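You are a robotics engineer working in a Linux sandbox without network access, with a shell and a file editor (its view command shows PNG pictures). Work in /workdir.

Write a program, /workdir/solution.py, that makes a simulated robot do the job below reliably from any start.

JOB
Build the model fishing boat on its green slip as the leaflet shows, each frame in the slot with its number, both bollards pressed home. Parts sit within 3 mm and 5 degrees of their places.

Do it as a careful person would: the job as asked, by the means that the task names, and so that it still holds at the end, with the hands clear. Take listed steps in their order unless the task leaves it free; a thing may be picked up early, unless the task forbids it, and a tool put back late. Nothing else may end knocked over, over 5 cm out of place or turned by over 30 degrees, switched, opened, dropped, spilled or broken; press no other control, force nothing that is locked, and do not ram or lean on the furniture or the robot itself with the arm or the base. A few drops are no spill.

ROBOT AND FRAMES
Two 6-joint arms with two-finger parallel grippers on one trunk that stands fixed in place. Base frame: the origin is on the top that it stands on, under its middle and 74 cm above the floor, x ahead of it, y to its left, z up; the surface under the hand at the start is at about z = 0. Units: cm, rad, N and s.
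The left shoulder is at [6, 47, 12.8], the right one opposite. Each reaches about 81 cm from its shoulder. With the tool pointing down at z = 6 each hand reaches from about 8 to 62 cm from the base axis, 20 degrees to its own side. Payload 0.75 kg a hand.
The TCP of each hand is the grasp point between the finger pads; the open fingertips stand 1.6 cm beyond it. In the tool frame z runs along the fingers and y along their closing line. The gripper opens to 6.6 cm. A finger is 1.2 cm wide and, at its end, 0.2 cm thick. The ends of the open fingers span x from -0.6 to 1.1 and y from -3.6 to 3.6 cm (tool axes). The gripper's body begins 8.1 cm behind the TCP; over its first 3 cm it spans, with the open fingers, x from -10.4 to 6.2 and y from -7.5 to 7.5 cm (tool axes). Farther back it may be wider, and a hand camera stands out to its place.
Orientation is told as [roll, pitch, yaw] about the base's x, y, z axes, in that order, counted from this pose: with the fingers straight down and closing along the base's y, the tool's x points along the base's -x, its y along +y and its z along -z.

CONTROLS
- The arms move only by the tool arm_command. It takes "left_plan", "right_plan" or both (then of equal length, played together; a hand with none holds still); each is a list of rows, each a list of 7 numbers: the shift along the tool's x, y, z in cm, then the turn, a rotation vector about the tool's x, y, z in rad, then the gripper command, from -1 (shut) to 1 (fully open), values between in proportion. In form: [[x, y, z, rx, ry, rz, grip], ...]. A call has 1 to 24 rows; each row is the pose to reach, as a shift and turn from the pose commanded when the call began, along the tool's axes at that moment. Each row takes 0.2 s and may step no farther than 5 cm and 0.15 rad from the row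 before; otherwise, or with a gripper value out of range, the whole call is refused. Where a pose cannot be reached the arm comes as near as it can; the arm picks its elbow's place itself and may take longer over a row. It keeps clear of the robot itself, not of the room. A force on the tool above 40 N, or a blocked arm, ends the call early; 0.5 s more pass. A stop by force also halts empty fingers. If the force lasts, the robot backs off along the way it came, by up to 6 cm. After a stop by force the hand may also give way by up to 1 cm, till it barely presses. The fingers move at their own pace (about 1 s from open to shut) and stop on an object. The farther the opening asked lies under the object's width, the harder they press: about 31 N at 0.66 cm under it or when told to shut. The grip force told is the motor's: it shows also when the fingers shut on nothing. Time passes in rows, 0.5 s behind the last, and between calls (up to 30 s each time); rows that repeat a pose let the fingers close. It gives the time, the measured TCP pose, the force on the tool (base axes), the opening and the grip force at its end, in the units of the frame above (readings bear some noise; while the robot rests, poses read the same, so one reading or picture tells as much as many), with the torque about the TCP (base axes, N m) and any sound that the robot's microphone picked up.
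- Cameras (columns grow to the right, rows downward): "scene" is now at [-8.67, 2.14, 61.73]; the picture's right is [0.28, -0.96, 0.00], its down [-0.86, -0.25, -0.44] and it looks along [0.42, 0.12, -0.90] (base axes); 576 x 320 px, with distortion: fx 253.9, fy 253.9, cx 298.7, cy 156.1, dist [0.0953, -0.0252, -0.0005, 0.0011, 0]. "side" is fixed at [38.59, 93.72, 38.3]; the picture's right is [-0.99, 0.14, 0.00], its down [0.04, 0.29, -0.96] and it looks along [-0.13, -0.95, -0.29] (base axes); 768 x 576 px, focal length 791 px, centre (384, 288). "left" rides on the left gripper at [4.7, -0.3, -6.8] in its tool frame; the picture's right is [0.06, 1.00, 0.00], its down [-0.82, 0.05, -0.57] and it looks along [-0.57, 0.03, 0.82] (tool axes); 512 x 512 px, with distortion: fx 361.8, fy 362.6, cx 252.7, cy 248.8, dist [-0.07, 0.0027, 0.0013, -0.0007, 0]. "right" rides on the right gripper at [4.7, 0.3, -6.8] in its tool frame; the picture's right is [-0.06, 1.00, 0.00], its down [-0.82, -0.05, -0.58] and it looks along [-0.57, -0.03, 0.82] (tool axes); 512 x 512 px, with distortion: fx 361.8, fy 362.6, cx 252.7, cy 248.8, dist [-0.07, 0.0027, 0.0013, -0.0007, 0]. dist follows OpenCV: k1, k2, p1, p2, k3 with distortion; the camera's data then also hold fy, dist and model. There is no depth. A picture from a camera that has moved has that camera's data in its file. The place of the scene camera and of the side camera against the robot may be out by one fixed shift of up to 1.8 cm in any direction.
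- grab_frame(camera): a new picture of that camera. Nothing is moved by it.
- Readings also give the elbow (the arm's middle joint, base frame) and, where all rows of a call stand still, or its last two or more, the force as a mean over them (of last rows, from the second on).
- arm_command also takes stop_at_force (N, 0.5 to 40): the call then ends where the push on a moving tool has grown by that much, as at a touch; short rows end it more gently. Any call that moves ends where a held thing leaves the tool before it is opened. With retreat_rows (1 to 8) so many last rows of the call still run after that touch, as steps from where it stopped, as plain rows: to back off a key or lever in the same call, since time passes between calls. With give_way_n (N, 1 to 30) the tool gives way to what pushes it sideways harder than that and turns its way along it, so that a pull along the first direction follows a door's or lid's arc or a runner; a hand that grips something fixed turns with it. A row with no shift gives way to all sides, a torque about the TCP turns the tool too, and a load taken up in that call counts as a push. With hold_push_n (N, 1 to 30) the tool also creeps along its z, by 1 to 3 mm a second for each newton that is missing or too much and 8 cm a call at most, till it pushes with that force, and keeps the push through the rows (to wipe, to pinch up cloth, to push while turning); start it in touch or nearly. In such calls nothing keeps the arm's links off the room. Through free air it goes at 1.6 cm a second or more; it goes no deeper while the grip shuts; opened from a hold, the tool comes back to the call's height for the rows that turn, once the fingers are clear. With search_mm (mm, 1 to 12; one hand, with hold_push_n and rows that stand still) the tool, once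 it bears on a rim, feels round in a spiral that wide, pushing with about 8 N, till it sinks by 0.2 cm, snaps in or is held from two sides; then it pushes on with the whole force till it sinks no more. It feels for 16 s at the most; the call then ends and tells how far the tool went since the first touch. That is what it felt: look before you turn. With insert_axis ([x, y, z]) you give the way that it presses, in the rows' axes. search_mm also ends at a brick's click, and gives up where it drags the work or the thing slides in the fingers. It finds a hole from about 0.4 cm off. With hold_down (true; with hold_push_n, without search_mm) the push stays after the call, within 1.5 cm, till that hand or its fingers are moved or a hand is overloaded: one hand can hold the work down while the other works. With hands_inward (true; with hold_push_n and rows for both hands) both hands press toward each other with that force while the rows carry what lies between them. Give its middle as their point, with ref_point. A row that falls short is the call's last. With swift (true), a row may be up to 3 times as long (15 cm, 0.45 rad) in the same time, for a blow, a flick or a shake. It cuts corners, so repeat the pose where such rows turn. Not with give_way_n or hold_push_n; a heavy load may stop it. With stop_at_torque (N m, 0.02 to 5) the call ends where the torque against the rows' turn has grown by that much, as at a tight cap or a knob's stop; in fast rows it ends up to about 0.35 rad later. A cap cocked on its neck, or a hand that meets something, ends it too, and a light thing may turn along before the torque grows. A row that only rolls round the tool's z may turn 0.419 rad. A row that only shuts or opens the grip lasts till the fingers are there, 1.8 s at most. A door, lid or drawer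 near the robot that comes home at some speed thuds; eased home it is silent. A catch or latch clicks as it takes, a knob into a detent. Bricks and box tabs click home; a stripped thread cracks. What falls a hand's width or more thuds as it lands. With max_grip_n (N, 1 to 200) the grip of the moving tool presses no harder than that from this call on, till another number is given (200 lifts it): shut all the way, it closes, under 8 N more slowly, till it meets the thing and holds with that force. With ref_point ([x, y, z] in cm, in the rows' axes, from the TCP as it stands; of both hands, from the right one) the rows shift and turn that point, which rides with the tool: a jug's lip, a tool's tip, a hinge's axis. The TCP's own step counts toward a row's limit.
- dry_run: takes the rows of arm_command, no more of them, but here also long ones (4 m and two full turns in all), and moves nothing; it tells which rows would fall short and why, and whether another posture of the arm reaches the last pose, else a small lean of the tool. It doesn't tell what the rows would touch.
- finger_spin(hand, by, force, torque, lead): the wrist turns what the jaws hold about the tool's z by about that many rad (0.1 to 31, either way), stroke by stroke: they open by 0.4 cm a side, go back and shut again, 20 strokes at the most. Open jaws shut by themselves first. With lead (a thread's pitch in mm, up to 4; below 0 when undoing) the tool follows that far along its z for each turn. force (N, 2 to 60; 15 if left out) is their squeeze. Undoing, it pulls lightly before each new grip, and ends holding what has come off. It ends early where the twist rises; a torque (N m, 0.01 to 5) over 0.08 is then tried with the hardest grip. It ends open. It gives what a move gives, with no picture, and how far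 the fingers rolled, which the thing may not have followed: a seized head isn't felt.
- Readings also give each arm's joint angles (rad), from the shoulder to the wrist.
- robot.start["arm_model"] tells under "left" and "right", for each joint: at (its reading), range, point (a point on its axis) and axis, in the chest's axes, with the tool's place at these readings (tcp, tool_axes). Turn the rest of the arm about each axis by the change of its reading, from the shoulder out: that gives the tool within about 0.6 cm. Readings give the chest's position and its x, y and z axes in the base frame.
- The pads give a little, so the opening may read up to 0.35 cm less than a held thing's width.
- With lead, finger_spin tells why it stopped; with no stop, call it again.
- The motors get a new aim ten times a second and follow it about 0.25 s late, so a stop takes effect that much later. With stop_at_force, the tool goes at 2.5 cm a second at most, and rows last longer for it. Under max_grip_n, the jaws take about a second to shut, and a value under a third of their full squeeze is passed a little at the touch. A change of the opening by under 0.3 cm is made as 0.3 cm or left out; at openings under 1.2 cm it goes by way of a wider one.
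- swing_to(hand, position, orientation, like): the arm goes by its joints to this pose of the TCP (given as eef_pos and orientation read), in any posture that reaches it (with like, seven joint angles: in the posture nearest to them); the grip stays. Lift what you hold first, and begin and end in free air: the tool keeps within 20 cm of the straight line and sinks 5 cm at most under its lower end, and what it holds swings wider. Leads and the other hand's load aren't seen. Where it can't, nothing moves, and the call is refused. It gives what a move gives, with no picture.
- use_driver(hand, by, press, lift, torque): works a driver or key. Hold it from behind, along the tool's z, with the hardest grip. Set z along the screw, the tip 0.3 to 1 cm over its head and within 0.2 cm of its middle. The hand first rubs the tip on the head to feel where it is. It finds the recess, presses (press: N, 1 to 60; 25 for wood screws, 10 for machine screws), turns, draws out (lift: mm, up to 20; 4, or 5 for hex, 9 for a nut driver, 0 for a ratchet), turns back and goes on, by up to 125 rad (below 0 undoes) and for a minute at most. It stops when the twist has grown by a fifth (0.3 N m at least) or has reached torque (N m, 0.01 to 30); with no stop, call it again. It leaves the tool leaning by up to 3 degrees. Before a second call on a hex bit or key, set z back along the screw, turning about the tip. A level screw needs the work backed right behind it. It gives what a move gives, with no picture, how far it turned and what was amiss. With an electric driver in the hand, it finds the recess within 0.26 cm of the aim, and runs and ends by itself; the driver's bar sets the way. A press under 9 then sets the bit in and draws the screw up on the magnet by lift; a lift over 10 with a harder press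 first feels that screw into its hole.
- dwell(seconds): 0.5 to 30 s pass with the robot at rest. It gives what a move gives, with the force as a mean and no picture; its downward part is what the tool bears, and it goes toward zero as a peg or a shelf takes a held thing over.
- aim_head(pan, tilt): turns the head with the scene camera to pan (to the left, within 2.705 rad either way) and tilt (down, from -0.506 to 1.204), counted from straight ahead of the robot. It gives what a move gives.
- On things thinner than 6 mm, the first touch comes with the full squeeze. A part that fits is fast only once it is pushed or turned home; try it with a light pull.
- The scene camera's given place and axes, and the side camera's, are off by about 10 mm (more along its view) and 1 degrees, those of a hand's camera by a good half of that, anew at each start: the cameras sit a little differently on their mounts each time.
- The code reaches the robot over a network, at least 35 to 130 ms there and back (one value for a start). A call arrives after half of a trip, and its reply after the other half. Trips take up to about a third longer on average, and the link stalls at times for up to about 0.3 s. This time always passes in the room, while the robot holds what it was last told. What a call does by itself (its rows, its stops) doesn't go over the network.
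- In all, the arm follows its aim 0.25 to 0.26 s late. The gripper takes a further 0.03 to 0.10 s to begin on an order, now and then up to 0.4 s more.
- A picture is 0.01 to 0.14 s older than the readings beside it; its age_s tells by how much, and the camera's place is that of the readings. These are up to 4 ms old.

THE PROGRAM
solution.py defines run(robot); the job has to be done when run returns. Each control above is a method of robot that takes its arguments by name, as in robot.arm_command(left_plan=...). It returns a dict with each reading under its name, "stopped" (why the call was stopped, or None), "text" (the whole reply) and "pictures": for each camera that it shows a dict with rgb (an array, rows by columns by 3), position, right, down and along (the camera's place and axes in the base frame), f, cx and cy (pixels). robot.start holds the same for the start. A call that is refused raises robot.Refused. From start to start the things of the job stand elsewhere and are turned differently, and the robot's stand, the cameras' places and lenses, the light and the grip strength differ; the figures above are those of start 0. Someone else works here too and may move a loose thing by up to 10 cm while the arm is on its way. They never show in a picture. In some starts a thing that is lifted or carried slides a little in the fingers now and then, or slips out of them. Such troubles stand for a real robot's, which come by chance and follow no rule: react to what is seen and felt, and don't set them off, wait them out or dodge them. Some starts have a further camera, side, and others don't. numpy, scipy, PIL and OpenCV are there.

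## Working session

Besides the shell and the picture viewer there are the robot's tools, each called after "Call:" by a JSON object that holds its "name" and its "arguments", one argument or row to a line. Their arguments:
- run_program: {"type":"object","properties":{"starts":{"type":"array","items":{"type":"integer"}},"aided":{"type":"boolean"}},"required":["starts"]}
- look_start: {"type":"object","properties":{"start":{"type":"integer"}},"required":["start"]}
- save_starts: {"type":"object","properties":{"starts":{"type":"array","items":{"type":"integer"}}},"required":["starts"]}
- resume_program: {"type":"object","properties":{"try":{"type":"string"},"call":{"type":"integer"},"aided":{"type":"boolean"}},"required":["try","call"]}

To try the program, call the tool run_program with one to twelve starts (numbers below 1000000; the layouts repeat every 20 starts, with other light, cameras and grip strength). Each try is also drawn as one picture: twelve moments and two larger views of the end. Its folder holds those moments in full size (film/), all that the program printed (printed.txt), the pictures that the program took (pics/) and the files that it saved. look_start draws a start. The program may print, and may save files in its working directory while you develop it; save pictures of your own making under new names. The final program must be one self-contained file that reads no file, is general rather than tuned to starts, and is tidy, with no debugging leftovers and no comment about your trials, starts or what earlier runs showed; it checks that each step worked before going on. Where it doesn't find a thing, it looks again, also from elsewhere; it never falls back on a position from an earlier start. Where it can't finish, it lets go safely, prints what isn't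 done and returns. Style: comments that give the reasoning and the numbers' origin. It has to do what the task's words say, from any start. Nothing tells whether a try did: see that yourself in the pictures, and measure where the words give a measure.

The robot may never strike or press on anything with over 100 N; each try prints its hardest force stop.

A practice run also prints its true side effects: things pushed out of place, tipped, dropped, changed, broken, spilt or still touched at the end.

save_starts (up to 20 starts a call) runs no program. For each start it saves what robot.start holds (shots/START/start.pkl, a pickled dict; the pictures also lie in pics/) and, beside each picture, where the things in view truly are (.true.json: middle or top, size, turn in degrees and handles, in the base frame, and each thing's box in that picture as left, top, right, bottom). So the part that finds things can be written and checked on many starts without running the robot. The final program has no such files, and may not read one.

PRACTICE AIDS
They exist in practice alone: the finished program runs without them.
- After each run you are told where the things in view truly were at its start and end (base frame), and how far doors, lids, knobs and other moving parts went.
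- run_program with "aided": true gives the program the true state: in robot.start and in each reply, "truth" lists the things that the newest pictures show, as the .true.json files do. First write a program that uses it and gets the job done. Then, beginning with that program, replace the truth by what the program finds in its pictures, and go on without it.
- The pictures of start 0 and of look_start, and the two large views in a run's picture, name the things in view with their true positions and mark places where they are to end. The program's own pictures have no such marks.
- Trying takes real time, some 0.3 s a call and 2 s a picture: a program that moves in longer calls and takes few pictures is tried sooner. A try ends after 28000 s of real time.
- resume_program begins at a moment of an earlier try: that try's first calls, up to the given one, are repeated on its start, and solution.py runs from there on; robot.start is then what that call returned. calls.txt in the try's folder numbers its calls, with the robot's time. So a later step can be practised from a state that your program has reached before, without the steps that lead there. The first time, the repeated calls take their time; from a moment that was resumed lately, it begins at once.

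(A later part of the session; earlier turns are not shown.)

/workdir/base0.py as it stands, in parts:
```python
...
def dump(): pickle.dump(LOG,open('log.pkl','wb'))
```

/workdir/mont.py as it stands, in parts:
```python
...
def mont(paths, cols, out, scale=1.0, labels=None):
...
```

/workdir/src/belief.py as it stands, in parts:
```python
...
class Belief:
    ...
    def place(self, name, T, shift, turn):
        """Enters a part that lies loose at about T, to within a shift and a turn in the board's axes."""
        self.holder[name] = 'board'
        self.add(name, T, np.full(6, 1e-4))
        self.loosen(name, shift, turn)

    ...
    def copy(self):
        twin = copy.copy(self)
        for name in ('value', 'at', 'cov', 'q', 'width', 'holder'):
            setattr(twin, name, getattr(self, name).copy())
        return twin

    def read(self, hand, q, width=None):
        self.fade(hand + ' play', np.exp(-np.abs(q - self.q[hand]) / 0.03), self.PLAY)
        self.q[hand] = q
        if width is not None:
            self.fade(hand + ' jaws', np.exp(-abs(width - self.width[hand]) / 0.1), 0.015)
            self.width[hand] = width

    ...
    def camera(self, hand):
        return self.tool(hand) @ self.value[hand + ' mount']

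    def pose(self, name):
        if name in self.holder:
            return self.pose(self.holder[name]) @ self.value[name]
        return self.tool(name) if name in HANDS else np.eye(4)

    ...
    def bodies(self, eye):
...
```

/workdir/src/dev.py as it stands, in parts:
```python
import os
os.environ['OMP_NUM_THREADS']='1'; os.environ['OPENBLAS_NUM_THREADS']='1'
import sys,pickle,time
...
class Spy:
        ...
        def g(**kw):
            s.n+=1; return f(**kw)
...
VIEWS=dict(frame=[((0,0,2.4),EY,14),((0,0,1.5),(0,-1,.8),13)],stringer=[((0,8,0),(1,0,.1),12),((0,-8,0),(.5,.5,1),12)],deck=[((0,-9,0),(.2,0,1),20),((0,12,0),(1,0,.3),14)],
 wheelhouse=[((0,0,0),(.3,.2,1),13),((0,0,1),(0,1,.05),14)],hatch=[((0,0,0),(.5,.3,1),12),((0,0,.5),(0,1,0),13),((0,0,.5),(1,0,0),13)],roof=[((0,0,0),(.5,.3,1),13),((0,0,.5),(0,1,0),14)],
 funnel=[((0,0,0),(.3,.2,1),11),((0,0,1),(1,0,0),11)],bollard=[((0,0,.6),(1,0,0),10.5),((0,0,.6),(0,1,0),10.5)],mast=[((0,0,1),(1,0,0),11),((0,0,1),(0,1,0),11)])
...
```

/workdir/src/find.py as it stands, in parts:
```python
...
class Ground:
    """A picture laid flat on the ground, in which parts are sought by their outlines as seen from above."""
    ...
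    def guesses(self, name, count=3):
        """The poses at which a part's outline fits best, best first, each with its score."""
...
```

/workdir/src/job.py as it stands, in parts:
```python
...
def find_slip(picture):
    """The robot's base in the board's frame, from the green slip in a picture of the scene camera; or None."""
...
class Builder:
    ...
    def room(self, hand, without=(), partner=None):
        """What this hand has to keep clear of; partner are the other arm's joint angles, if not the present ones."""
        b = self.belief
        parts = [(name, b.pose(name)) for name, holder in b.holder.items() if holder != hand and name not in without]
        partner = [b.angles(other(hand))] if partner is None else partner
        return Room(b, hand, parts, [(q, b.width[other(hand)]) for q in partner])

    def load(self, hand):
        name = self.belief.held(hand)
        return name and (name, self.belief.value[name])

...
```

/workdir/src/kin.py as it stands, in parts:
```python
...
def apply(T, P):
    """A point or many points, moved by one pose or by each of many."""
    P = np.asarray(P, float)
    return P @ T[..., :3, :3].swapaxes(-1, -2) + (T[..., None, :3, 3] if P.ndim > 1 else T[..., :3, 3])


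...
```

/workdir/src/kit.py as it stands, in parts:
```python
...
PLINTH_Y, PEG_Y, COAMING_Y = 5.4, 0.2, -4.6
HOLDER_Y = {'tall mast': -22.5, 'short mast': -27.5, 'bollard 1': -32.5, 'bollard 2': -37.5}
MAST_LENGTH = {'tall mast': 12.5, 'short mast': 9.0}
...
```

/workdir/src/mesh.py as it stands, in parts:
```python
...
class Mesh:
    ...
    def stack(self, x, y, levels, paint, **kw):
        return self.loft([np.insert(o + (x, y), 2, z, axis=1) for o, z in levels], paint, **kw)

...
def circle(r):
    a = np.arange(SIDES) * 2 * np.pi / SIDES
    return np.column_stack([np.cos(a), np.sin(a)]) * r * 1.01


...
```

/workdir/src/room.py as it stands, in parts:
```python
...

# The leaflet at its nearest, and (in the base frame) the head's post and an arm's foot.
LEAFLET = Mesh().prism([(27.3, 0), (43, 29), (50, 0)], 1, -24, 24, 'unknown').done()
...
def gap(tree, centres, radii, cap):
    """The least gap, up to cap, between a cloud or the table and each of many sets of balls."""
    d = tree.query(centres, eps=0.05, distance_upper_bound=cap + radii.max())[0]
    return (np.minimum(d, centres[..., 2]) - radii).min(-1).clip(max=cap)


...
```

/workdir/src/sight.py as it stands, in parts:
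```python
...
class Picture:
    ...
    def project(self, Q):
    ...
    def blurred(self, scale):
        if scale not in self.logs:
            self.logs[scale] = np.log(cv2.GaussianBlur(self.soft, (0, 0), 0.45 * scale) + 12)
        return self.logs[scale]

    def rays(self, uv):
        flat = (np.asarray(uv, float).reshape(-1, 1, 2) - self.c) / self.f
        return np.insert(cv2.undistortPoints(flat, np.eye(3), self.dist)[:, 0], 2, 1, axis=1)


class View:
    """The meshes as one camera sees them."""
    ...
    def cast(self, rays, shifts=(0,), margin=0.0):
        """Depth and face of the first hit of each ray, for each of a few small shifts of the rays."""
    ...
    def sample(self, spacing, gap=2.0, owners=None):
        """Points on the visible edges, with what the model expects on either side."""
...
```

View /workdir/runs/017_start0/film.png

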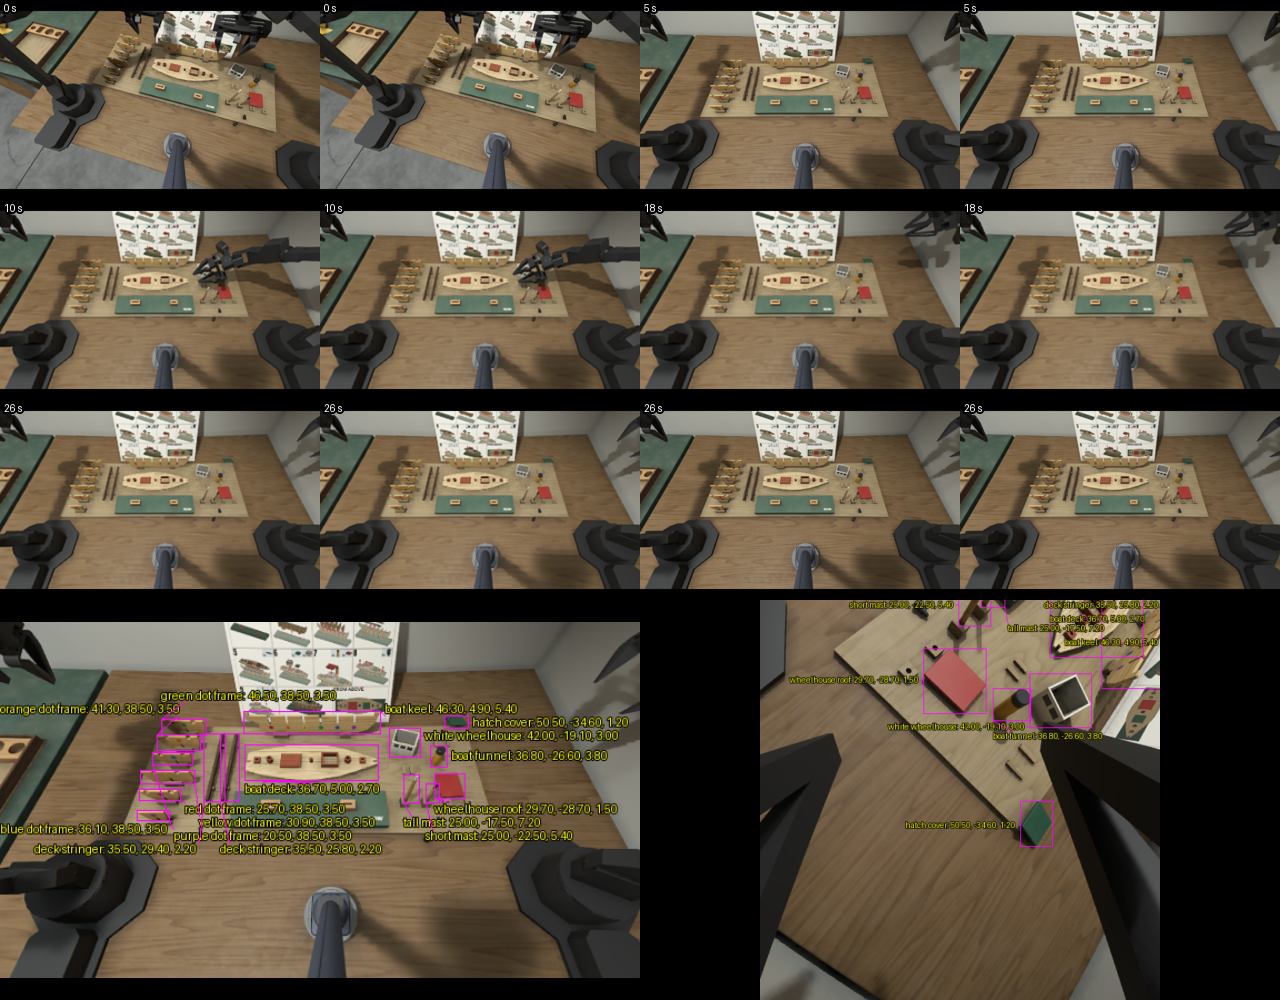

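View /workdir/runs/017_start2/film.png

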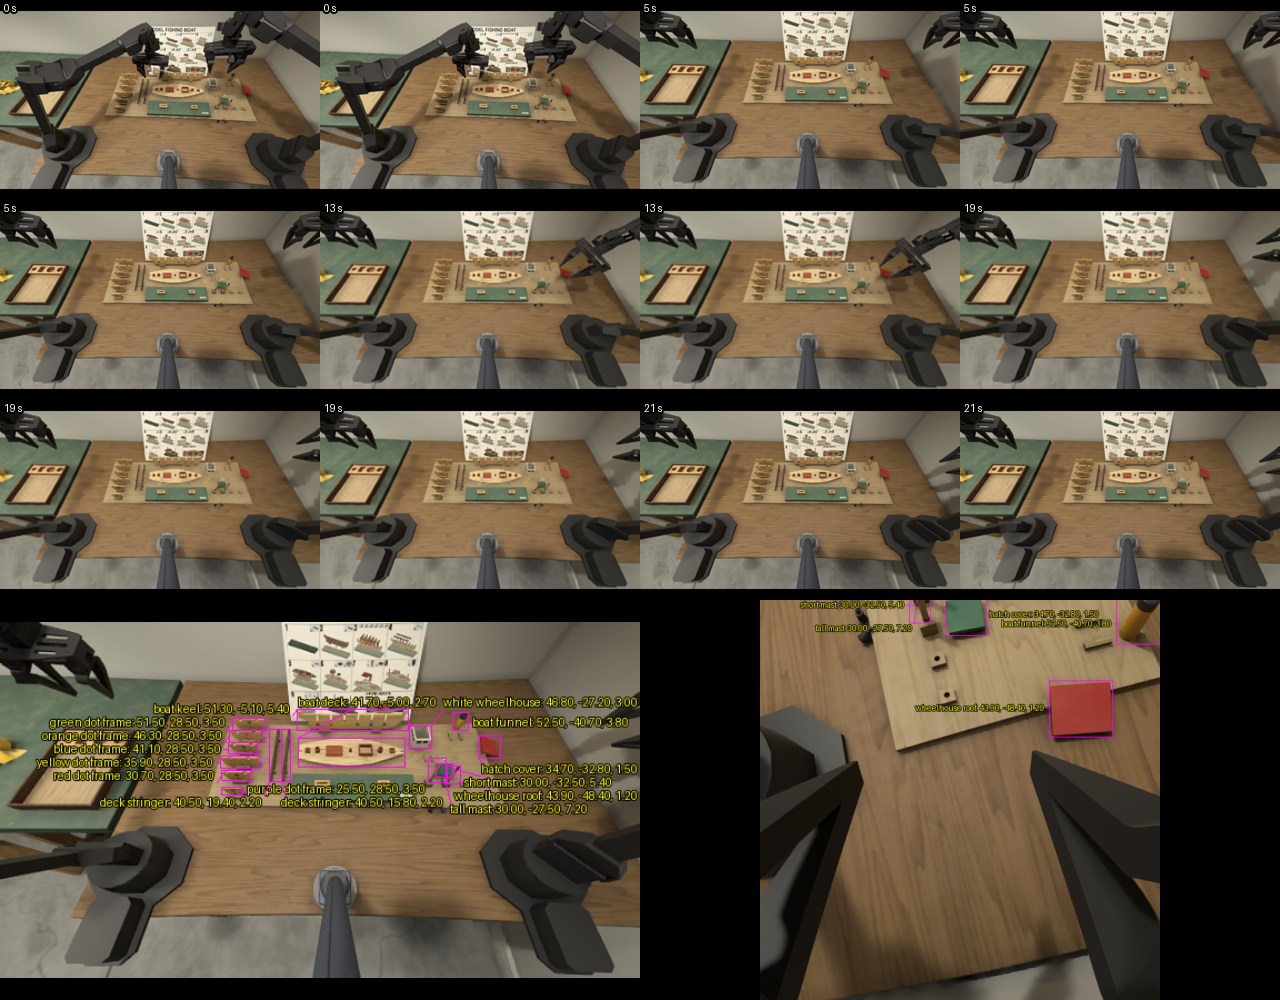

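```bash
cd /workdir && cat ortho.py mont.py dv.py ov.py; ls runs/017_start0/pics shots/0 shots/0/pics
```

```text
import sys,pickle,cv2,numpy as np
sys.path.insert(0,'src')
from kin import *
def proj(p,C,P):
    Q=(P-C[:3,3])@C[:3,:3]; x=Q[...,0]/Q[...,2]; y=Q[...,1]/Q[...,2]; r2=x*x+y*y; k=p['dist']; f=1+k[0]*r2+k[1]*r2*r2
    u=p['f']*(x*f+2*k[2]*x*y+k[3]*(r2+2*x*x))+p['cx']; v=p['fy']*(y*f+k[2]*(r2+2*y*y)+2*k[3]*x*y)+p['cy']
    bad=(Q[...,2]<=0)|(r2>1.5); u[bad]=-9; v[bad]=-9
    return u,v
def ortho(p,C,O,U,V,ur,vr,s=50,grid=1):
    us=np.arange(ur[0],ur[1],np.sign(ur[1]-ur[0])/s); vs=np.arange(vr[0],vr[1],np.sign(vr[1]-vr[0])/s)
    P=np.array(O)+us[None,:,None]*np.array(U)+vs[:,None,None]*np.array(V)
    u,v=proj(p,C,P); im=cv2.remap(p['rgb'][...,::-1].copy(),u.astype(np.float32),v.astype(np.float32),cv2.INTER_CUBIC)
    for a in np.arange(np.ceil(min(ur)),max(ur),grid):
        X=int(round(abs(a-ur[0])*s)); cv2.putText(im,f'{a:g}',(X-5,12),0,0.4,(0,0,255),1)
        for b in np.arange(np.ceil(min(vr)),max(vr),grid):
            Y=int(round(abs(b-vr[0])*s)); cv2.drawMarker(im,(X,Y),(255,0,0),cv2.MARKER_CROSS,5,1)
    for b in np.arange(np.ceil(min(vr)),max(vr),grid): cv2.putText(im,f'{b:g}',(0,int(abs(b-vr[0])*s)+4),0,0.4,(0,0,255),1)
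    return im
import cv2, numpy as np, sys
def mont(paths, cols, out, scale=1.0, labels=None):
    ims=[cv2.imread(p) if isinstance(p,str) else p for p in paths]
    ims=[cv2.resize(i,None,fx=scale,fy=scale,interpolation=cv2.INTER_CUBIC if scale>1 else cv2.INTER_AREA) for i in ims]
    h=max(i.shape[0] for i in ims); w=max(i.shape[1] for i in ims)
    rows=(len(ims)+cols-1)//cols
    M=np.zeros((rows*h,cols*w,3),np.uint8)
    for k,i in enumerate(ims):
        M[k//cols*h:k//cols*h+i.shape[0],k%cols*w:k%cols*w+i.shape[1]]=i
        if labels: cv2.putText(M,str(labels[k]),(k%cols*w+4,k//cols*h+16),0,0.5,(0,255,255),1)
    cv2.imwrite(out,M)
import sys,pickle,cv2,time,json,os
sys.path.insert(0,'/workdir/src'); sys.path.insert(0,'/workdir')
import numpy as np
from mont import mont
np.set_printoptions(precision=3,suppress=True,linewidth=170)
def overlay(pic,S,m=None,w=None,sc=2):
    im=cv2.resize(np.ascontiguousarray(pic.rgb[...,::-1]),None,fx=sc,fy=sc,interpolation=cv2.INTER_CUBIC)
    for i,u in enumerate(S['uv']):
        p=(u+.5)*sc-.5; t=S['normal'][i][::-1]*(1,-1)*sc*.7
        c=(255,255,0) if w is None else ((0,255,0) if w[i]>.25 else (0,0,255))
        cv2.line(im,tuple(((p-t)*16).astype(int)),tuple(((p+t)*16).astype(int)),c,1,cv2.LINE_AA,4)
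    return np.ascontiguousarray(im[::-1,::-1])
import sys,glob
from mont import mont
r=glob.glob(f'runs/{int(sys.argv[1]):03d}_start'+(sys.argv[5] if len(sys.argv)>5 else '*'))[0]; idx=eval(sys.argv[2])
import os
mont([p for p in (f'{r}/o/{i:03d}.jpg' for i in idx) if os.path.exists(p)],int(sys.argv[3]) if len(sys.argv)>3 else 3,'v/a.png',float(sys.argv[4]) if len(sys.argv)>4 else .6)
runs/017_start0/pics:
000_left.json
000_left.png
000_right.json
000_right.png
000_scene.json
000_scene.png
000_side.json
000_side.png
004_scene.json
004_scene.png
007_right.json
007_right.png
009_right.json
009_right.png
012_right.json
012_right.png
014_right.json
014_right.png

shots/0:
pics
start.pkl

shots/0/pics:
000_left.json
000_left.png
000_left.true.json
000_right.json
000_right.png
000_right.true.json
000_scene.json
000_scene.png
000_scene.true.json
000_side.json
000_side.png
000_side.true.json
```

```bash
cd /workdir && cat > w1.py <<'E'
from dv import *
from job import *
import glob
ims=[];lab=[]
for k in (0,1,2,3,4,8,11,13,18,19):
    d=json.load(open(f'runs/017_start{k}/pics/004_scene.json')); d['rgb']=cv2.imread(f'runs/017_start{k}/pics/004_scene.png')[...,::-1].copy()
    p=Picture(d); x,y=np.meshgrid(np.arange(90,-20,-.4),np.arange(100,-100,-.4),indexing='ij')
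    Q=apply(inv(p.told),np.stack([x,y,0*x],-1)); im=cv2.remap(p.rgb[...,::-1].copy(),p.project(Q).astype(np.float32),None,cv2.INTER_CUBIC)
    for X in range(-20,90,10):
        for Y in range(-100,100,10): cv2.drawMarker(im,(int((100-Y)/.4),int((90-X)/.4)),(0,0,255) if X==0 or Y==0 else (255,255,0),cv2.MARKER_CROSS,4,1)
    S=find_slip(p); ims.append(im); lab.append(f'{k} {inv(S)[:2,3].round(0)}')
mont(ims,3,'v/a.png',1,lab)
E
python w1.py
```

```text
Traceback (most recent call last):
  File "/workdir/w1.py", line 6, in <module>
    d=json.load(open(f'runs/017_start{k}/pics/004_scene.json')); d['rgb']=cv2.imread(f'runs/017_start{k}/pics/004_scene.png')[...,::-1].copy()
                ~~~~^^^^^^^^^^^^^^^^^^^^^^^^^^^^^^^^^^^^^^^^^^
FileNotFoundError: [Errno 2] No such file or directory: 'runs/017_start4/pics/004_scene.json'
```

View /workdir/v/a.png

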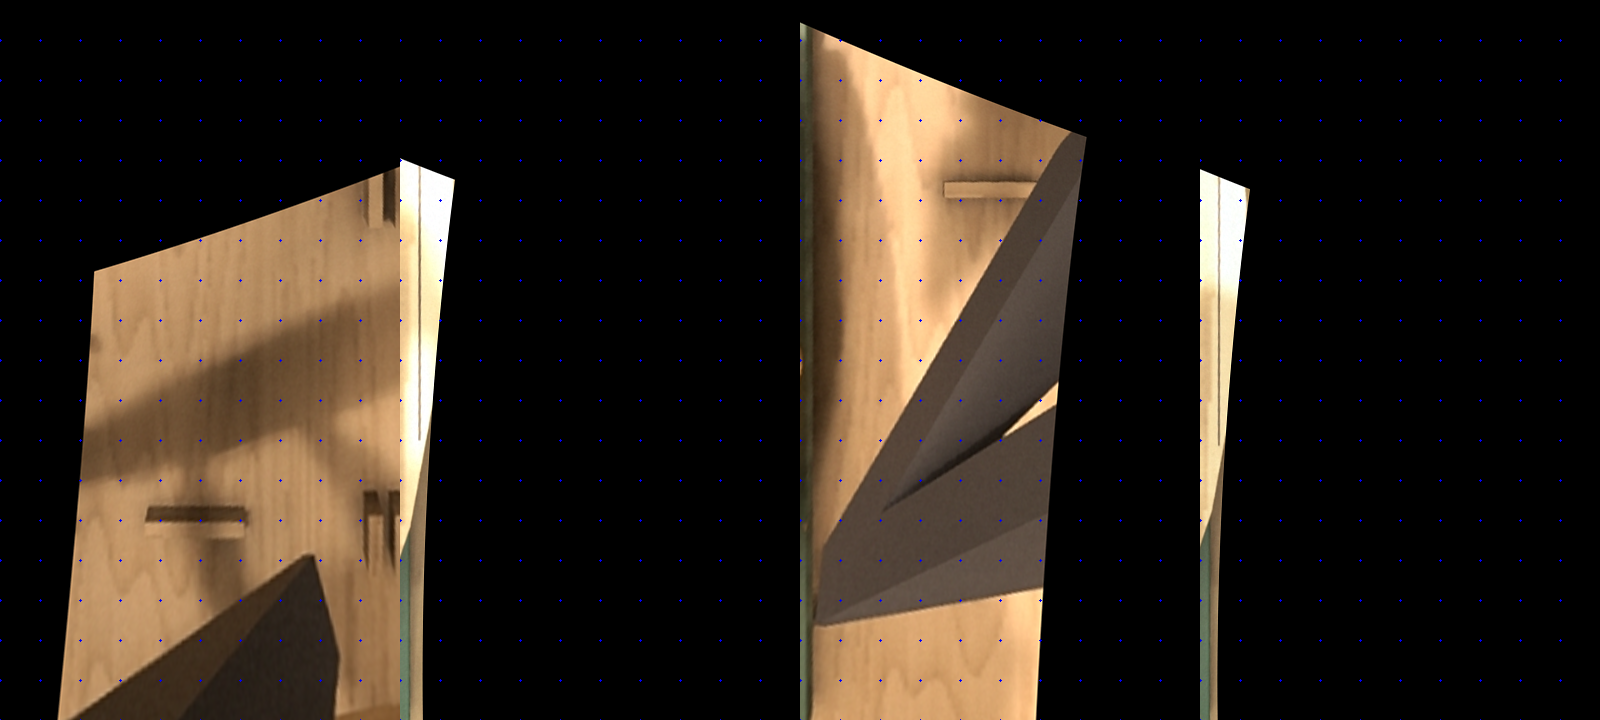

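```bash
cd /workdir && sed -i "s#d=json.load(open(f'runs/017_start{k}/pics/004_scene.json')); d\['rgb'\]=cv2.imread(f'runs/017_start{k}/pics/004_scene.png')#f=sorted(glob.glob(f'runs/017_start{k}/pics/*_scene.json'))[-1]; d=json.load(open(f)); d['rgb']=cv2.imread(f[:-4]+'png')#" w1.py && python w1.py
```

```text
(no output)
```

View /workdir/v/a.png

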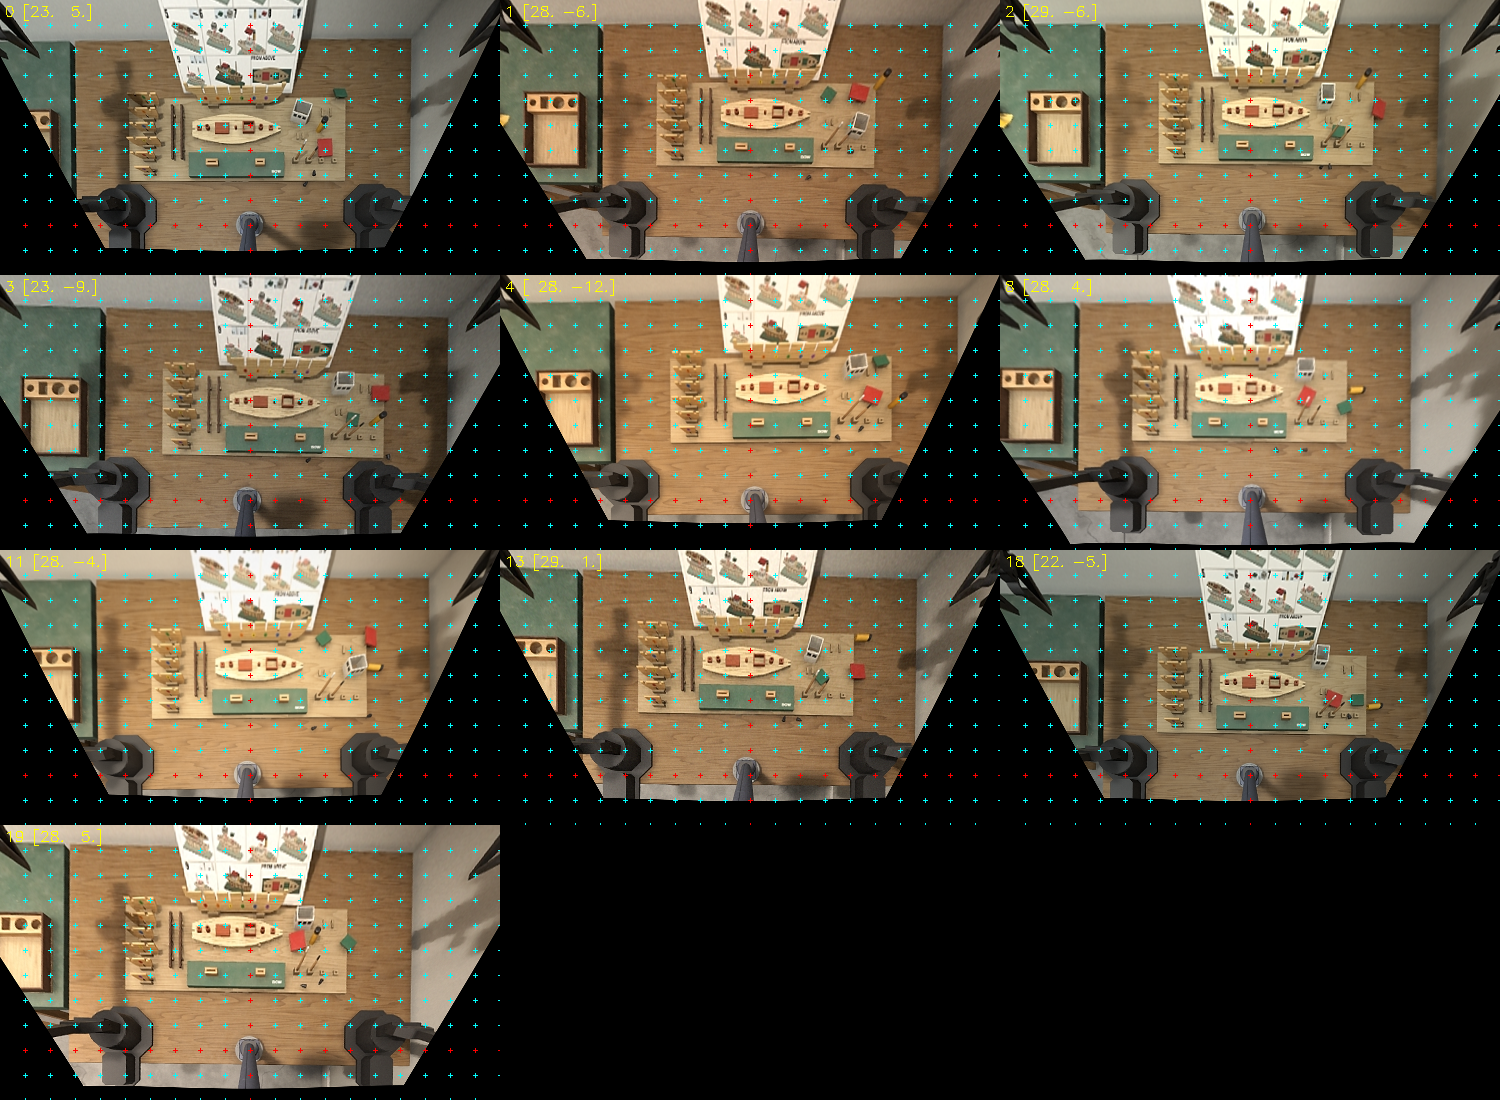

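```bash
cd /workdir && python - <<'E'
import re
s=open('src/room.py').read()
s=s.replace('''# The leaflet at its nearest,''','''# The arms stay within these bounds in x and y: 3 cm short of the two walls that the table stands against, short of
# the things on the next bench, and not far behind the robot.
NEAREST, FARTHEST = np.array([-48, -66]), np.array([48, 74])
# The leaflet at its nearest,''')
s=s.replace('''    """The least gap, up to cap, between a cloud or the table and each of many sets of balls."""
    d = tree.query(centres, eps=0.05, distance_upper_bound=cap + radii.max())[0]
    return (np.minimum(d, centres[..., 2]) - radii).min(-1).clip(max=cap)''','''    """The least gap, up to cap, between each of many sets of balls and a cloud, the table or the room's bounds."""
    d = tree.query(centres, eps=0.05, distance_upper_bound=cap + radii.max())[0]
    inside = np.minimum(centres[..., :2] - NEAREST, FARTHEST - centres[..., :2]).min(-1)
    return (np.minimum(np.minimum(d, inside), centres[..., 2]) - radii).min(-1).clip(max=cap)''')
open('src/room.py','w').write(s)
E
python -c "
import json;print(json.dumps(json.load(open('/workdir/shots/8/pics/000_scene.true.json')))[:2500])"
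cat > f1.py <<'E'
import os; os.environ['OMP_NUM_THREADS']='1'; os.environ['OPENBLAS_NUM_THREADS']='1'
from dv import *
from dev import *
import glob
LOOSE=['wheelhouse','roof','hatch','funnel','bollard 1']
ims=[]
for k in map(int,sys.argv[1:]):
    for f in sorted(glob.glob(f'runs/017_start{k}/o/*.pkl'))[2:]:
        d,h,b=pickle.load(open(f,'rb')); p=Picture(d); b.see(p,h); t=time.time(); g=Ground(b,p,h); im=cv2.resize(p.rgb[...,::-1].copy(),None,fx=1,fy=1)
        out=[]
        for n,c in zip(LOOSE,((255,255,255),(0,0,255),(0,255,0),(0,200,255),(255,0,255))):
            G=g.guesses(n); out.append(n[:4]+' '+' '.join('%.2f(%.0f,%.0f)'%(s,*T[:2,3]) for s,T in G))
            for s,T in G[:2 if 'boll' in n else 1]:
                S=View(p,b.camera(h),[(n,MESHES[n],T)]).sample(3)
                for u in S['uv']: cv2.circle(im,tuple(u.round().astype(int)),0,c,1)
                if len(S['uv']): cv2.putText(im,'%.2f'%s,tuple(S['uv'].max(0).astype(int)),0,.45,c,1)
        print(k,f[-7:-4],'%.1fs'%(time.time()-t),' | '.join(out)); ims.append(im)
mont(ims,4,'v/a.png',.85)
E
python f1.py 1 8 13
```

```text
{"time_s": 0.0, "things": [{"name": "boat keel", "centre": [51.3, 4.9, 5.4], "size": [34.2, 0.5, 9.0], "yaw": -90.0, "tilt": 0, "foot_top_z": [0.9, 9.9], "box": [284, 60, 378, 91]}, {"name": "red dot frame", "centre": [30.7, 38.5, 3.5], "size": [0.5, 8.2, 5.2], "yaw": 0.0, "tilt": 0, "foot_top_z": [0.9, 6.1], "box": [214, 100, 237, 112]}, {"name": "orange dot frame", "centre": [46.3, 38.5, 3.5], "size": [0.5, 9.8, 5.2], "yaw": 0.0, "tilt": 0, "foot_top_z": [0.9, 6.1], "box": [229, 69, 254, 83]}, {"name": "yellow dot frame", "centre": [35.9, 38.5, 3.5], "size": [0.5, 10.8, 5.2], "yaw": 0.0, "tilt": 0, "foot_top_z": [0.9, 6.1], "box": [217, 88, 247, 104]}, {"name": "green dot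 frame", "centre": [51.5, 38.5, 3.5], "size": [0.5, 10.2, 5.2], "yaw": 0.0, "tilt": 0, "foot_top_z": [0.9, 6.1], "box": [233, 60, 259, 74]}, {"name": "blue dot frame", "centre": [41.1, 38.5, 3.5], "size": [0.5, 8.6, 5.2], "yaw": 0.0, "tilt": 0, "foot_top_z": [0.9, 6.1], "box": [225, 79, 248, 92]}, {"name": "purple dot frame", "centre": [25.5, 38.5, 3.5], "size": [0.5, 5.4, 5.2], "yaw": 0.0, "tilt": 0, "foot_top_z": [0.9, 6.1], "box": [212, 112, 229, 123]}, {"name": "deck stringer", "centre": [40.5, 25.8, 2.2], "size": [20.4, 0.8, 0.8], "yaw": 0.0, "tilt": 0, "foot_top_z": [1.8, 2.6], "box": [260, 77, 278, 118]}, {"name": "deck stringer", "centre": [40.5, 29.4, 2.2], "size": [20.4, 0.8, 0.8], "yaw": 0.0, "tilt": 0, "foot_top_z": [1.8, 2.6], "box": [251, 75, 269, 117]}, {"name": "boat deck", "centre": [41.7, 5.0, 2.7], "size": [33.6, 11.2, 1.8], "yaw": -90.0, "tilt": 0, "foot_top_z": [1.8, 3.6], "box": [278, 89, 367, 117]}, {"name": "white wheelhouse", "centre": [48.5, -19.5, 3.0], "size": [6.0, 4.8, 4.2], "yaw": -90.0, "tilt": 0, "foot_top_z": [0.9, 5.1], "box": [379, 89, 402, 110]}, {"name": "wheelhouse roof", "centre": [39.0, -20.6, 2.1], "size": [6.6, 5.4, 1.2], "yaw": -27.0, "tilt": 0, "foot_top_z": [1.5, 2.7], "box": [379, 112, 403, 132]}, {"name": "hatch cover", "centre": [35.4, -35.5, 1.5], "size": [4.8, 4.4, 1.2], "yaw": 113.0, "tilt": 0, "foot_top_z": [0.9, 2.1], "box": [426, 132, 447, 146]}, {"name": "boat funnel", "centre": [42.7, -40.7, 1.0], "size": [2.0, 2.0, 5.8], "yaw": -176.0, "tilt": 90, "foot_top_z": [-0.4, 2.5], "box": [439, 122, 461, 130]}, {"name": "tall mast", "centre": [30.0, -17.5, 7.2], "size": [0.8, 0.8, 12.5], "yaw": -90.0, "tilt": 0, "foot_top_z": [0.9, 13.4], "box": [379, 122, 396, 142]}, {"name": "short mast", "centre": [30.0, -22.5, 5.4], "size":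 [0.8, 0.8,
1 002 1.7s whee 0.41(9,-34) 0.39(9,-34) 0.28(7,-34) | roof 0.52(22,-35) 0.30(21,-24) 0.26(24,-35) | hatc 0.47(21,-24) 0.24(0,-8) 0.23(20,-36) | funn 0.42(19,-41) 0.41(-1,-15) 0.40(-1,-1) | boll 0.31(-0,-31) 0.28(-0,-33) 0.26(31,-44)
1 003 1.5s whee 0.42(9,-34) 0.40(9,-34) 0.30(7,-34) | roof 0.25(10,-34) 0.23(10,-32) 0.19(13,-45) | hatc 0.25(20,-36) 0.21(11,-33) 0.21(20,-23) | funn 0.26(20,-33) 0.25(17,-33) 0.24(16,-38) | boll 0.29(-0,-31) 0.28(-10,-16) 0.27(0,-33)
1 004 1.5s whee 0.30(9,-34) 0.29(9,-34) 0.26(7,-31) | roof 0.19(-3,-15) 0.19(9,-38) 0.19(3,-15) | hatc 0.25(2,-16) 0.25(-2,-16) 0.23(0,-9) | funn 0.33(-0,-9) 0.33(2,-18) 0.32(-0,-7) | boll 0.31(-10,-16) 0.28(-0,-9) 0.27(-9,-17)
1 005 1.5s whee 0.31(9,-34) 0.30(9,-34) 0.28(9,-36) | roof 0.52(22,-35) 0.29(21,-24) 0.28(2,-16) | hatc 0.49(21,-24) 0.25(2,-16) 0.24(38,-56) | funn 0.45(25,-42) 0.33(5,-25) 0.32(24,-41) | boll 0.28(25,-44) 0.22(27,-42) 0.22(39,-54)
8 002 1.4s whee 0.26(5,-42) 0.22(-1,-19) 0.22(16,-45) | roof 0.48(11,-25) 0.32(8,-40) 0.26(11,-27) | hatc 0.52(8,-41) 0.22(-2,-16) 0.22(14,-21) | funn 0.48(15,-43) 0.44(13,-46) 0.39(12,-44) | boll 0.37(16,-48) 0.33(15,-48) 0.28(-8,-25)
8 003 1.6s whee 0.25(18,-22) 0.25(21,-24) 0.24(21,-24) | roof 0.39(11,-25) 0.24(2,-9) 0.24(2,-8) | hatc 0.26(7,-40) 0.25(0,-8) 0.25(2,-16) | funn 0.48(-2,0) 0.35(-2,-14) 0.33(-2,-12) | boll 0.30(-9,-25) 0.30(-9,-26) 0.29(-9,-16)
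8 004 1.5s whee 0.38(21,-25) 0.38(21,-25) 0.26(19,-21) | roof 0.57(11,-26) 0.29(10,-25) 0.28(12,-27) | hatc 0.41(7,-40) 0.34(8,-42) 0.27(-1,-9) | funn 0.44(12,-40) 0.44(12,-37) 0.35(12,-38) | boll 0.25(-0,-9) 0.23(-0,-8) 0.22(1,-8)
8 005 1.4s whee 0.26(7,-38) 0.21(5,-41) 0.21(-19,-66) | roof 0.35(8,-41) 0.24(16,-45) 0.21(-30,-42) | hatc 0.44(8,-41) 0.28(7,-40) 0.22(8,-42) | funn 0.41(10,-41) 0.40(11,-44) 0.38(15,-43) | boll 0.33(14,-48) 0.31(-9,-26) 0.31(-8,-24)
13 002 1.6s whee 0.37(18,-25) 0.36(18,-25) 0.28(17,-27) | roof 0.46(11,-43) 0.25(9,-29) 0.25(2,-15) | hatc 0.40(9,-29) 0.24(17,-55) 0.24(13,-45) | funn 0.50(25,-42) 0.46(25,-47) 0.42(25,-45) | boll 0.32(24,-47) 0.28(25,-47) 0.28(26,-43)
13 003 1.5s whee 0.43(18,-25) 0.41(18,-25) 0.30(22,-26) | roof 0.30(9,-29) 0.26(-1,-9) 0.26(2,-16) | hatc 0.48(9,-29) 0.25(36,-34) 0.24(36,-36) | funn 0.35(8,-28) 0.35(8,-24) 0.33(4,-11) | boll 0.21(35,-26) 0.21(34,-32) 0.21(34,-35)
13 004 1.4s whee 0.23(-8,-41) 0.23(-9,-42) 0.23(10,-28) | roof 0.53(11,-43) 0.30(9,-29) 0.26(12,-45) | hatc 0.55(9,-29) 0.31(-0,-9) 0.24(9,-29) | funn 0.34(2,-10) 0.30(1,-12) 0.27(-24,-36) | boll 0.30(-7,-22) 0.29(-7,-20) 0.28(-6,-15)
13 005 1.3s whee 0.28(18,-25) 0.27(18,-25) 0.27(15,-25) | roof 0.52(11,-43) 0.31(9,-29) 0.28(12,-45) | hatc 0.52(9,-29) 0.25(12,-49) 0.23(13,-48) | funn 0.33(15,-26) 0.32(19,-42) 0.28(19,-44) | boll 0.21(-16,-56) 0.20(-15,-57) 0.20(-16,-54)
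```

View /workdir/v/a.png

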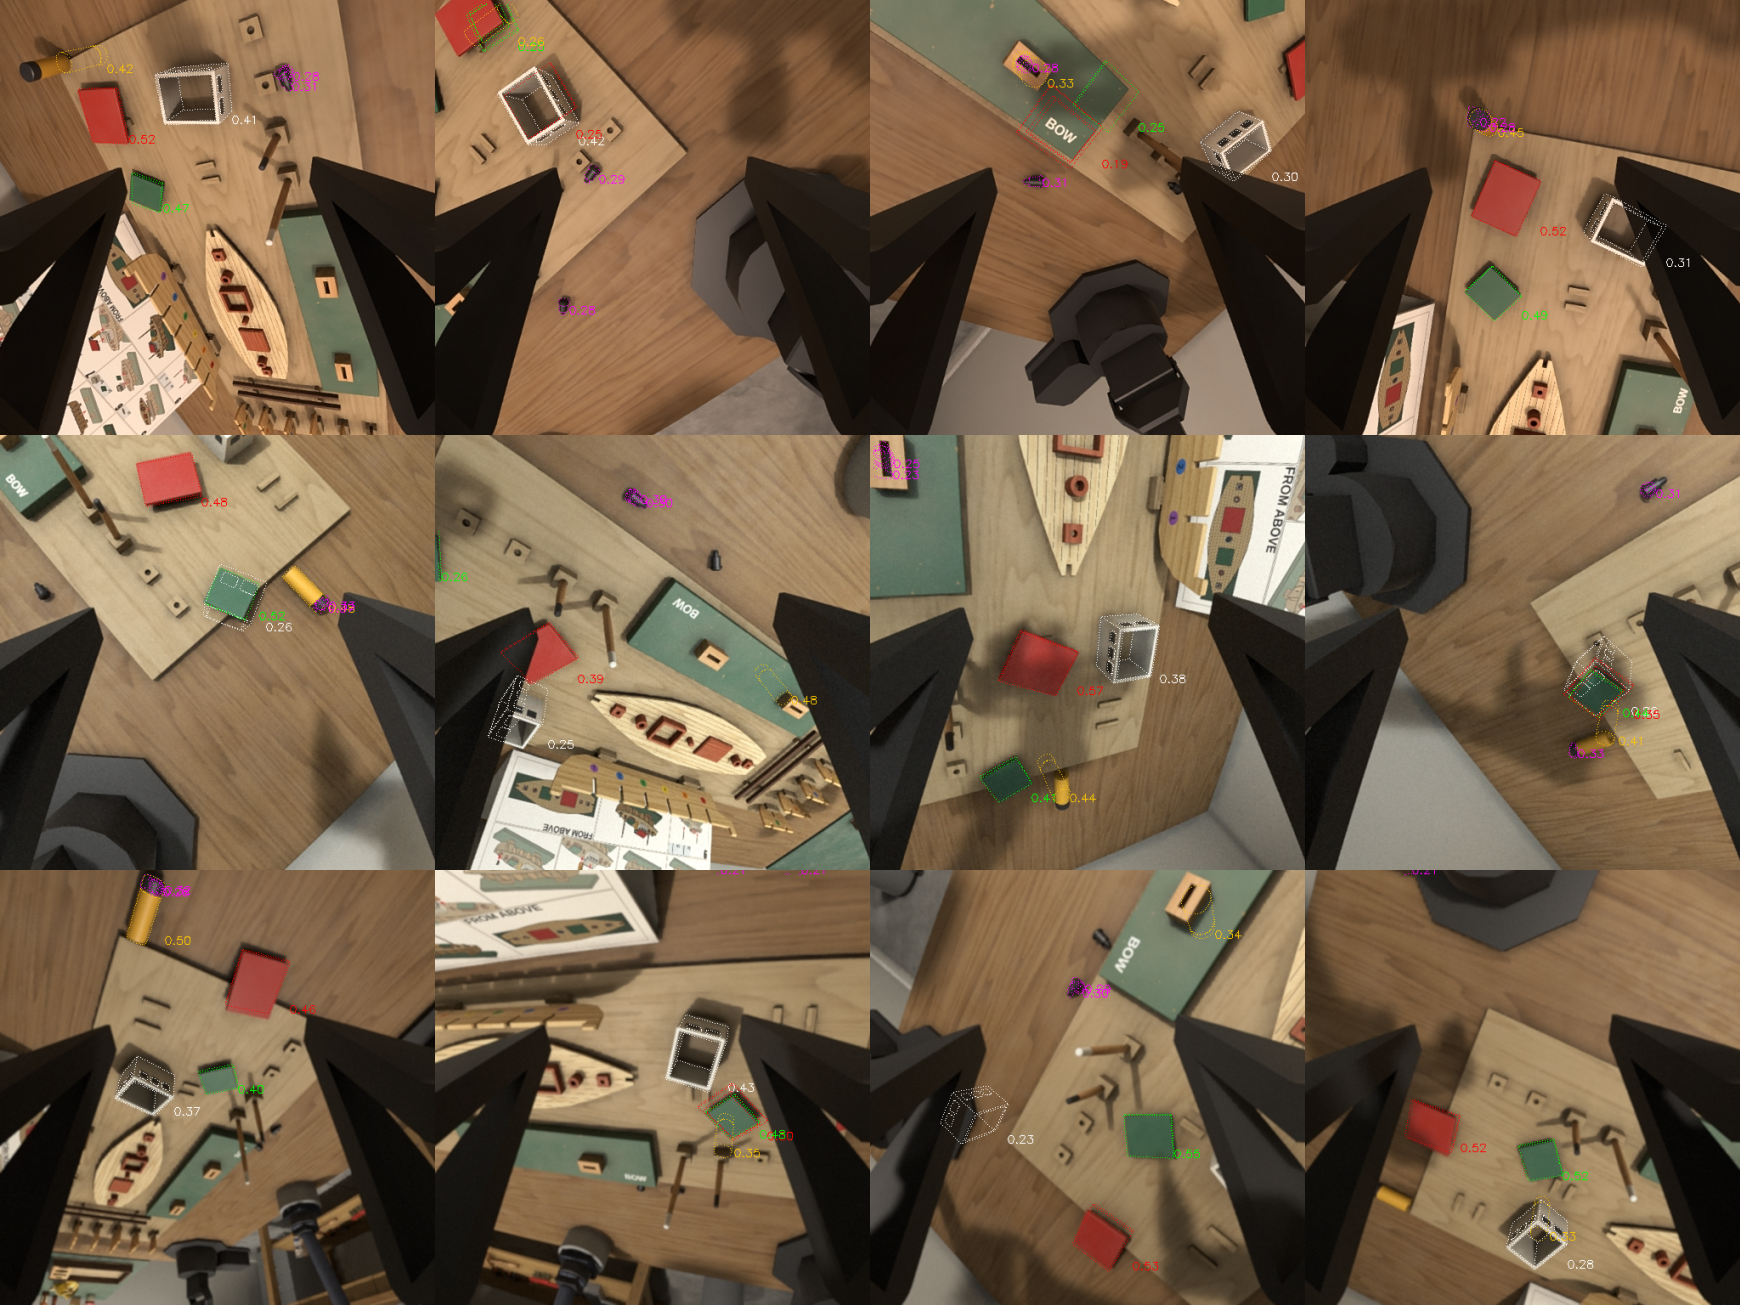

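```bash
cd /workdir && cat > f2.py <<'E'
import os; os.environ['OMP_NUM_THREADS']='1'; os.environ['OPENBLAS_NUM_THREADS']='1'
from dv import *
from dev import *
import glob
NM={'white wheelhouse':'wheelhouse','wheelhouse roof':'roof','hatch cover':'hatch','boat funnel':'funnel'}
rows={}; store=[]
for k in (0,1,2,3,4,8,11,13,18,19):
    tr={NM[t['name']]:t for t in json.load(open(f'shots/{k}/pics/000_scene.true.json'))['things'] if t['name'] in NM}
    keel=[t for t in json.load(open(f'shots/{k}/pics/000_scene.true.json'))['things'] if t['name']=='tall mast'][0]['centre']; org=np.array([keel[0]-2,keel[1]+22.5,0])
    for f in sorted(glob.glob(f'runs/017_start{k}/o/*.pkl')):
        d,h,b=pickle.load(open(f,'rb')); p=Picture(d); b.see(p,h); del b.seen; store.append((k,int(f[-7:-4]),d,h,b.copy(),{n:np.array(t['centre'])-org for n,t in tr.items()}))
        for n,t in tr.items():
            if t['tilt']>3: continue
            c=np.array(t['centre'])-org; b.place(n,pose(c-(0,0,t['size'][2]/2),rot(EZ*np.radians(t['yaw']+90))),.1,.01)
        v=View(p,b.camera(h),b.bodies(h)); px=np.stack(np.meshgrid(*[np.arange(2,512,4)]*2),-1); face=v.cast(p.rays(px))[0][1].reshape(128,128)
        paint=np.where(face>=0,v.paint[face],99).astype(np.uint8); ok=cv2.erode(paint,np.ones((3,3)))==cv2.dilate(paint,np.ones((3,3)))
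        L=p.blurred(1.5)[2::4,2::4]; up=v.up[face]
        m=ok&(paint==PAINT['board'])&(up>.9)
        if m.sum()<100: continue
        gain=np.median(L[m],0)-LOG_COLOUR[PAINT['board']]
        rows.setdefault('gain',[]).append(np.r_[gain,0,0,0,k])
        for n,i in PAINT.items():
            for side in (0,1):
                m=ok&(paint==i)&((up<.7)==side)
                if m.sum()>6: D=L[m]-gain-LOG_COLOUR[i]; li=D.mean(1); rows.setdefault((n,side),[]).append(np.r_[np.median(D,0),np.percentile(li,(10,90))-np.median(li),np.median(np.linalg.norm(D-li[:,None]-np.median(D-li[:,None],0),axis=1)),k])
pickle.dump(store,open('/tmp/store.pkl','wb'))
for n,r in rows.items():
    r=np.array(r); li=r[:,:3].mean(1); t=r[:,:3]-li[:,None]
    print(n,len(r),'light %.2f sd %.2f'%(np.median(li),li.std()),'tint',np.median(t,0).round(2),'sd',(1.48*np.median(np.abs(t-np.median(t,0)),0)).round(2),'within',np.median(r[:,3:6],0).round(2))
E
python f2.py
```

```text
gain 52 light -0.15 sd 0.09 tint [ 0.   -0.   -0.01] sd [0.04 0.01 0.05] within [0. 0. 0.]
('table', 0) 52 light 0.01 sd 0.09 tint [-0.02  0.02  0.01] sd [0.03 0.01 0.03] within [-0.38  0.23  0.03]
('board', 0) 52 light 0.00 sd 0.00 tint [0. 0. 0.] sd [0. 0. 0.] within [-0.21  0.08  0.01]
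('board', 1) 52 light -0.61 sd 0.17 tint [ 0.05  0.   -0.05] sd [0.02 0.01 0.02] within [-0.38  0.25  0.02]
('ply', 1) 33 light -0.09 sd 0.10 tint [-0.01 -0.01  0.01] sd [0.   0.01 0.01] within [-0.1   0.06  0.02]
('deck', 0) 40 light 0.09 sd 0.04 tint [ 0.03 -0.01 -0.02] sd [0.01 0.01 0.01] within [-0.08  0.06  0.01]
('redwood', 0) 24 light 0.36 sd 0.04 tint [-0.11  0.06  0.05] sd [0.01 0.01 0.01] within [-0.09  0.03  0.02]
('redwood', 1) 25 light -0.47 sd 0.20 tint [-0.04  0.07 -0.03] sd [0.03 0.01 0.03] within [-0.29  0.4   0.04]
('slip', 0) 42 light 0.25 sd 0.05 tint [ 0.11 -0.06 -0.05] sd [0.01 0.01 0.01] within [-0.05  0.05  0.02]
('walnut', 0) 3 light 0.42 sd 0.07 tint [-0.13  0.08  0.05] sd [0.01 0.02 0.01] within [-0.11  0.07  0.01]
('walnut', 1) 6 light -0.33 sd 0.19 tint [-0.05  0.09 -0.04] sd [0.03 0.03 0.02] within [-0.28  0.24  0.03]
('white', 0) 8 light 0.01 sd 0.11 tint [ 0.04  0.01 -0.05] sd [0.01 0.   0.01] within [-0.06  0.06  0.01]
('white', 1) 38 light -0.67 sd 0.22 tint [ 0.08  0.02 -0.1 ] sd [0.03 0.01 0.04] within [-0.22  0.24  0.02]
('robot', 0) 7 light 0.51 sd 0.06 tint [-0.    0.01 -0.01] sd [0.01 0.   0.02] within [-0.19  0.18  0.01]
('robot', 1) 52 light 0.11 sd 0.21 tint [ 0.05  0.02 -0.08] sd [0.05 0.01 0.05] within [-0.47  0.46  0.04]
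('unknown', 1) 36 light 3.03 sd 0.21 tint [ 0.06  0.01 -0.07] sd [0.02 0.   0.02] within [-0.59  0.11  0.02]
('slip', 1) 29 light -0.80 sd 0.17 tint [ 0.19 -0.03 -0.17] sd [0.02 0.   0.02] within [-0.1   0.44  0.03]
('block', 0) 31 light 0.16 sd 0.08 tint [-0.01  0.    0.01] sd [0.02 0.01 0.02] within [-0.14  0.05  0.02]
('block', 1) 34 light -0.98 sd 0.18 tint [ 0.04  0.03 -0.08] sd [0.02 0.01 0.03] within [-0.26  0.49  0.03]
('roof', 0) 22 light 0.19 sd 0.24 tint [-0.15  0.1   0.06] sd [0.05 0.02 0.03] within [-0.04  0.04  0.02]
('ochre', 1) 11 light -0.37 sd 0.18 tint [-0.08 -0.09  0.16] sd [0.01 0.02 0.02] within [-0.09  0.11  0.02]
('black', 0) 17 light 0.29 sd 0.32 tint [ 0.04  0.03 -0.06] sd [0.01 0.   0.01] within [-0.05  0.03  0.01]
('hatch', 0) 33 light 0.23 sd 0.17 tint [ 0.15 -0.12 -0.03] sd [0.03 0.03 0.01] within [-0.02  0.03  0.01]
('spar', 1) 5 light -0.54 sd 0.16 tint [-0.   -0.01  0.01] sd [0.04 0.   0.05] within [-0.03  0.04  0.01]
('deck', 1) 2 light -0.64 sd 0.45 tint [ 0.06 -0.01 -0.06] sd [0.06 0.01 0.06] within [-0.51  0.19  0.02]
('ply', 0) 3 light 0.22 sd 0.04 tint [-0.05 -0.01  0.07] sd [0.   0.02 0.02] within [-0.24  0.05  0.02]
```

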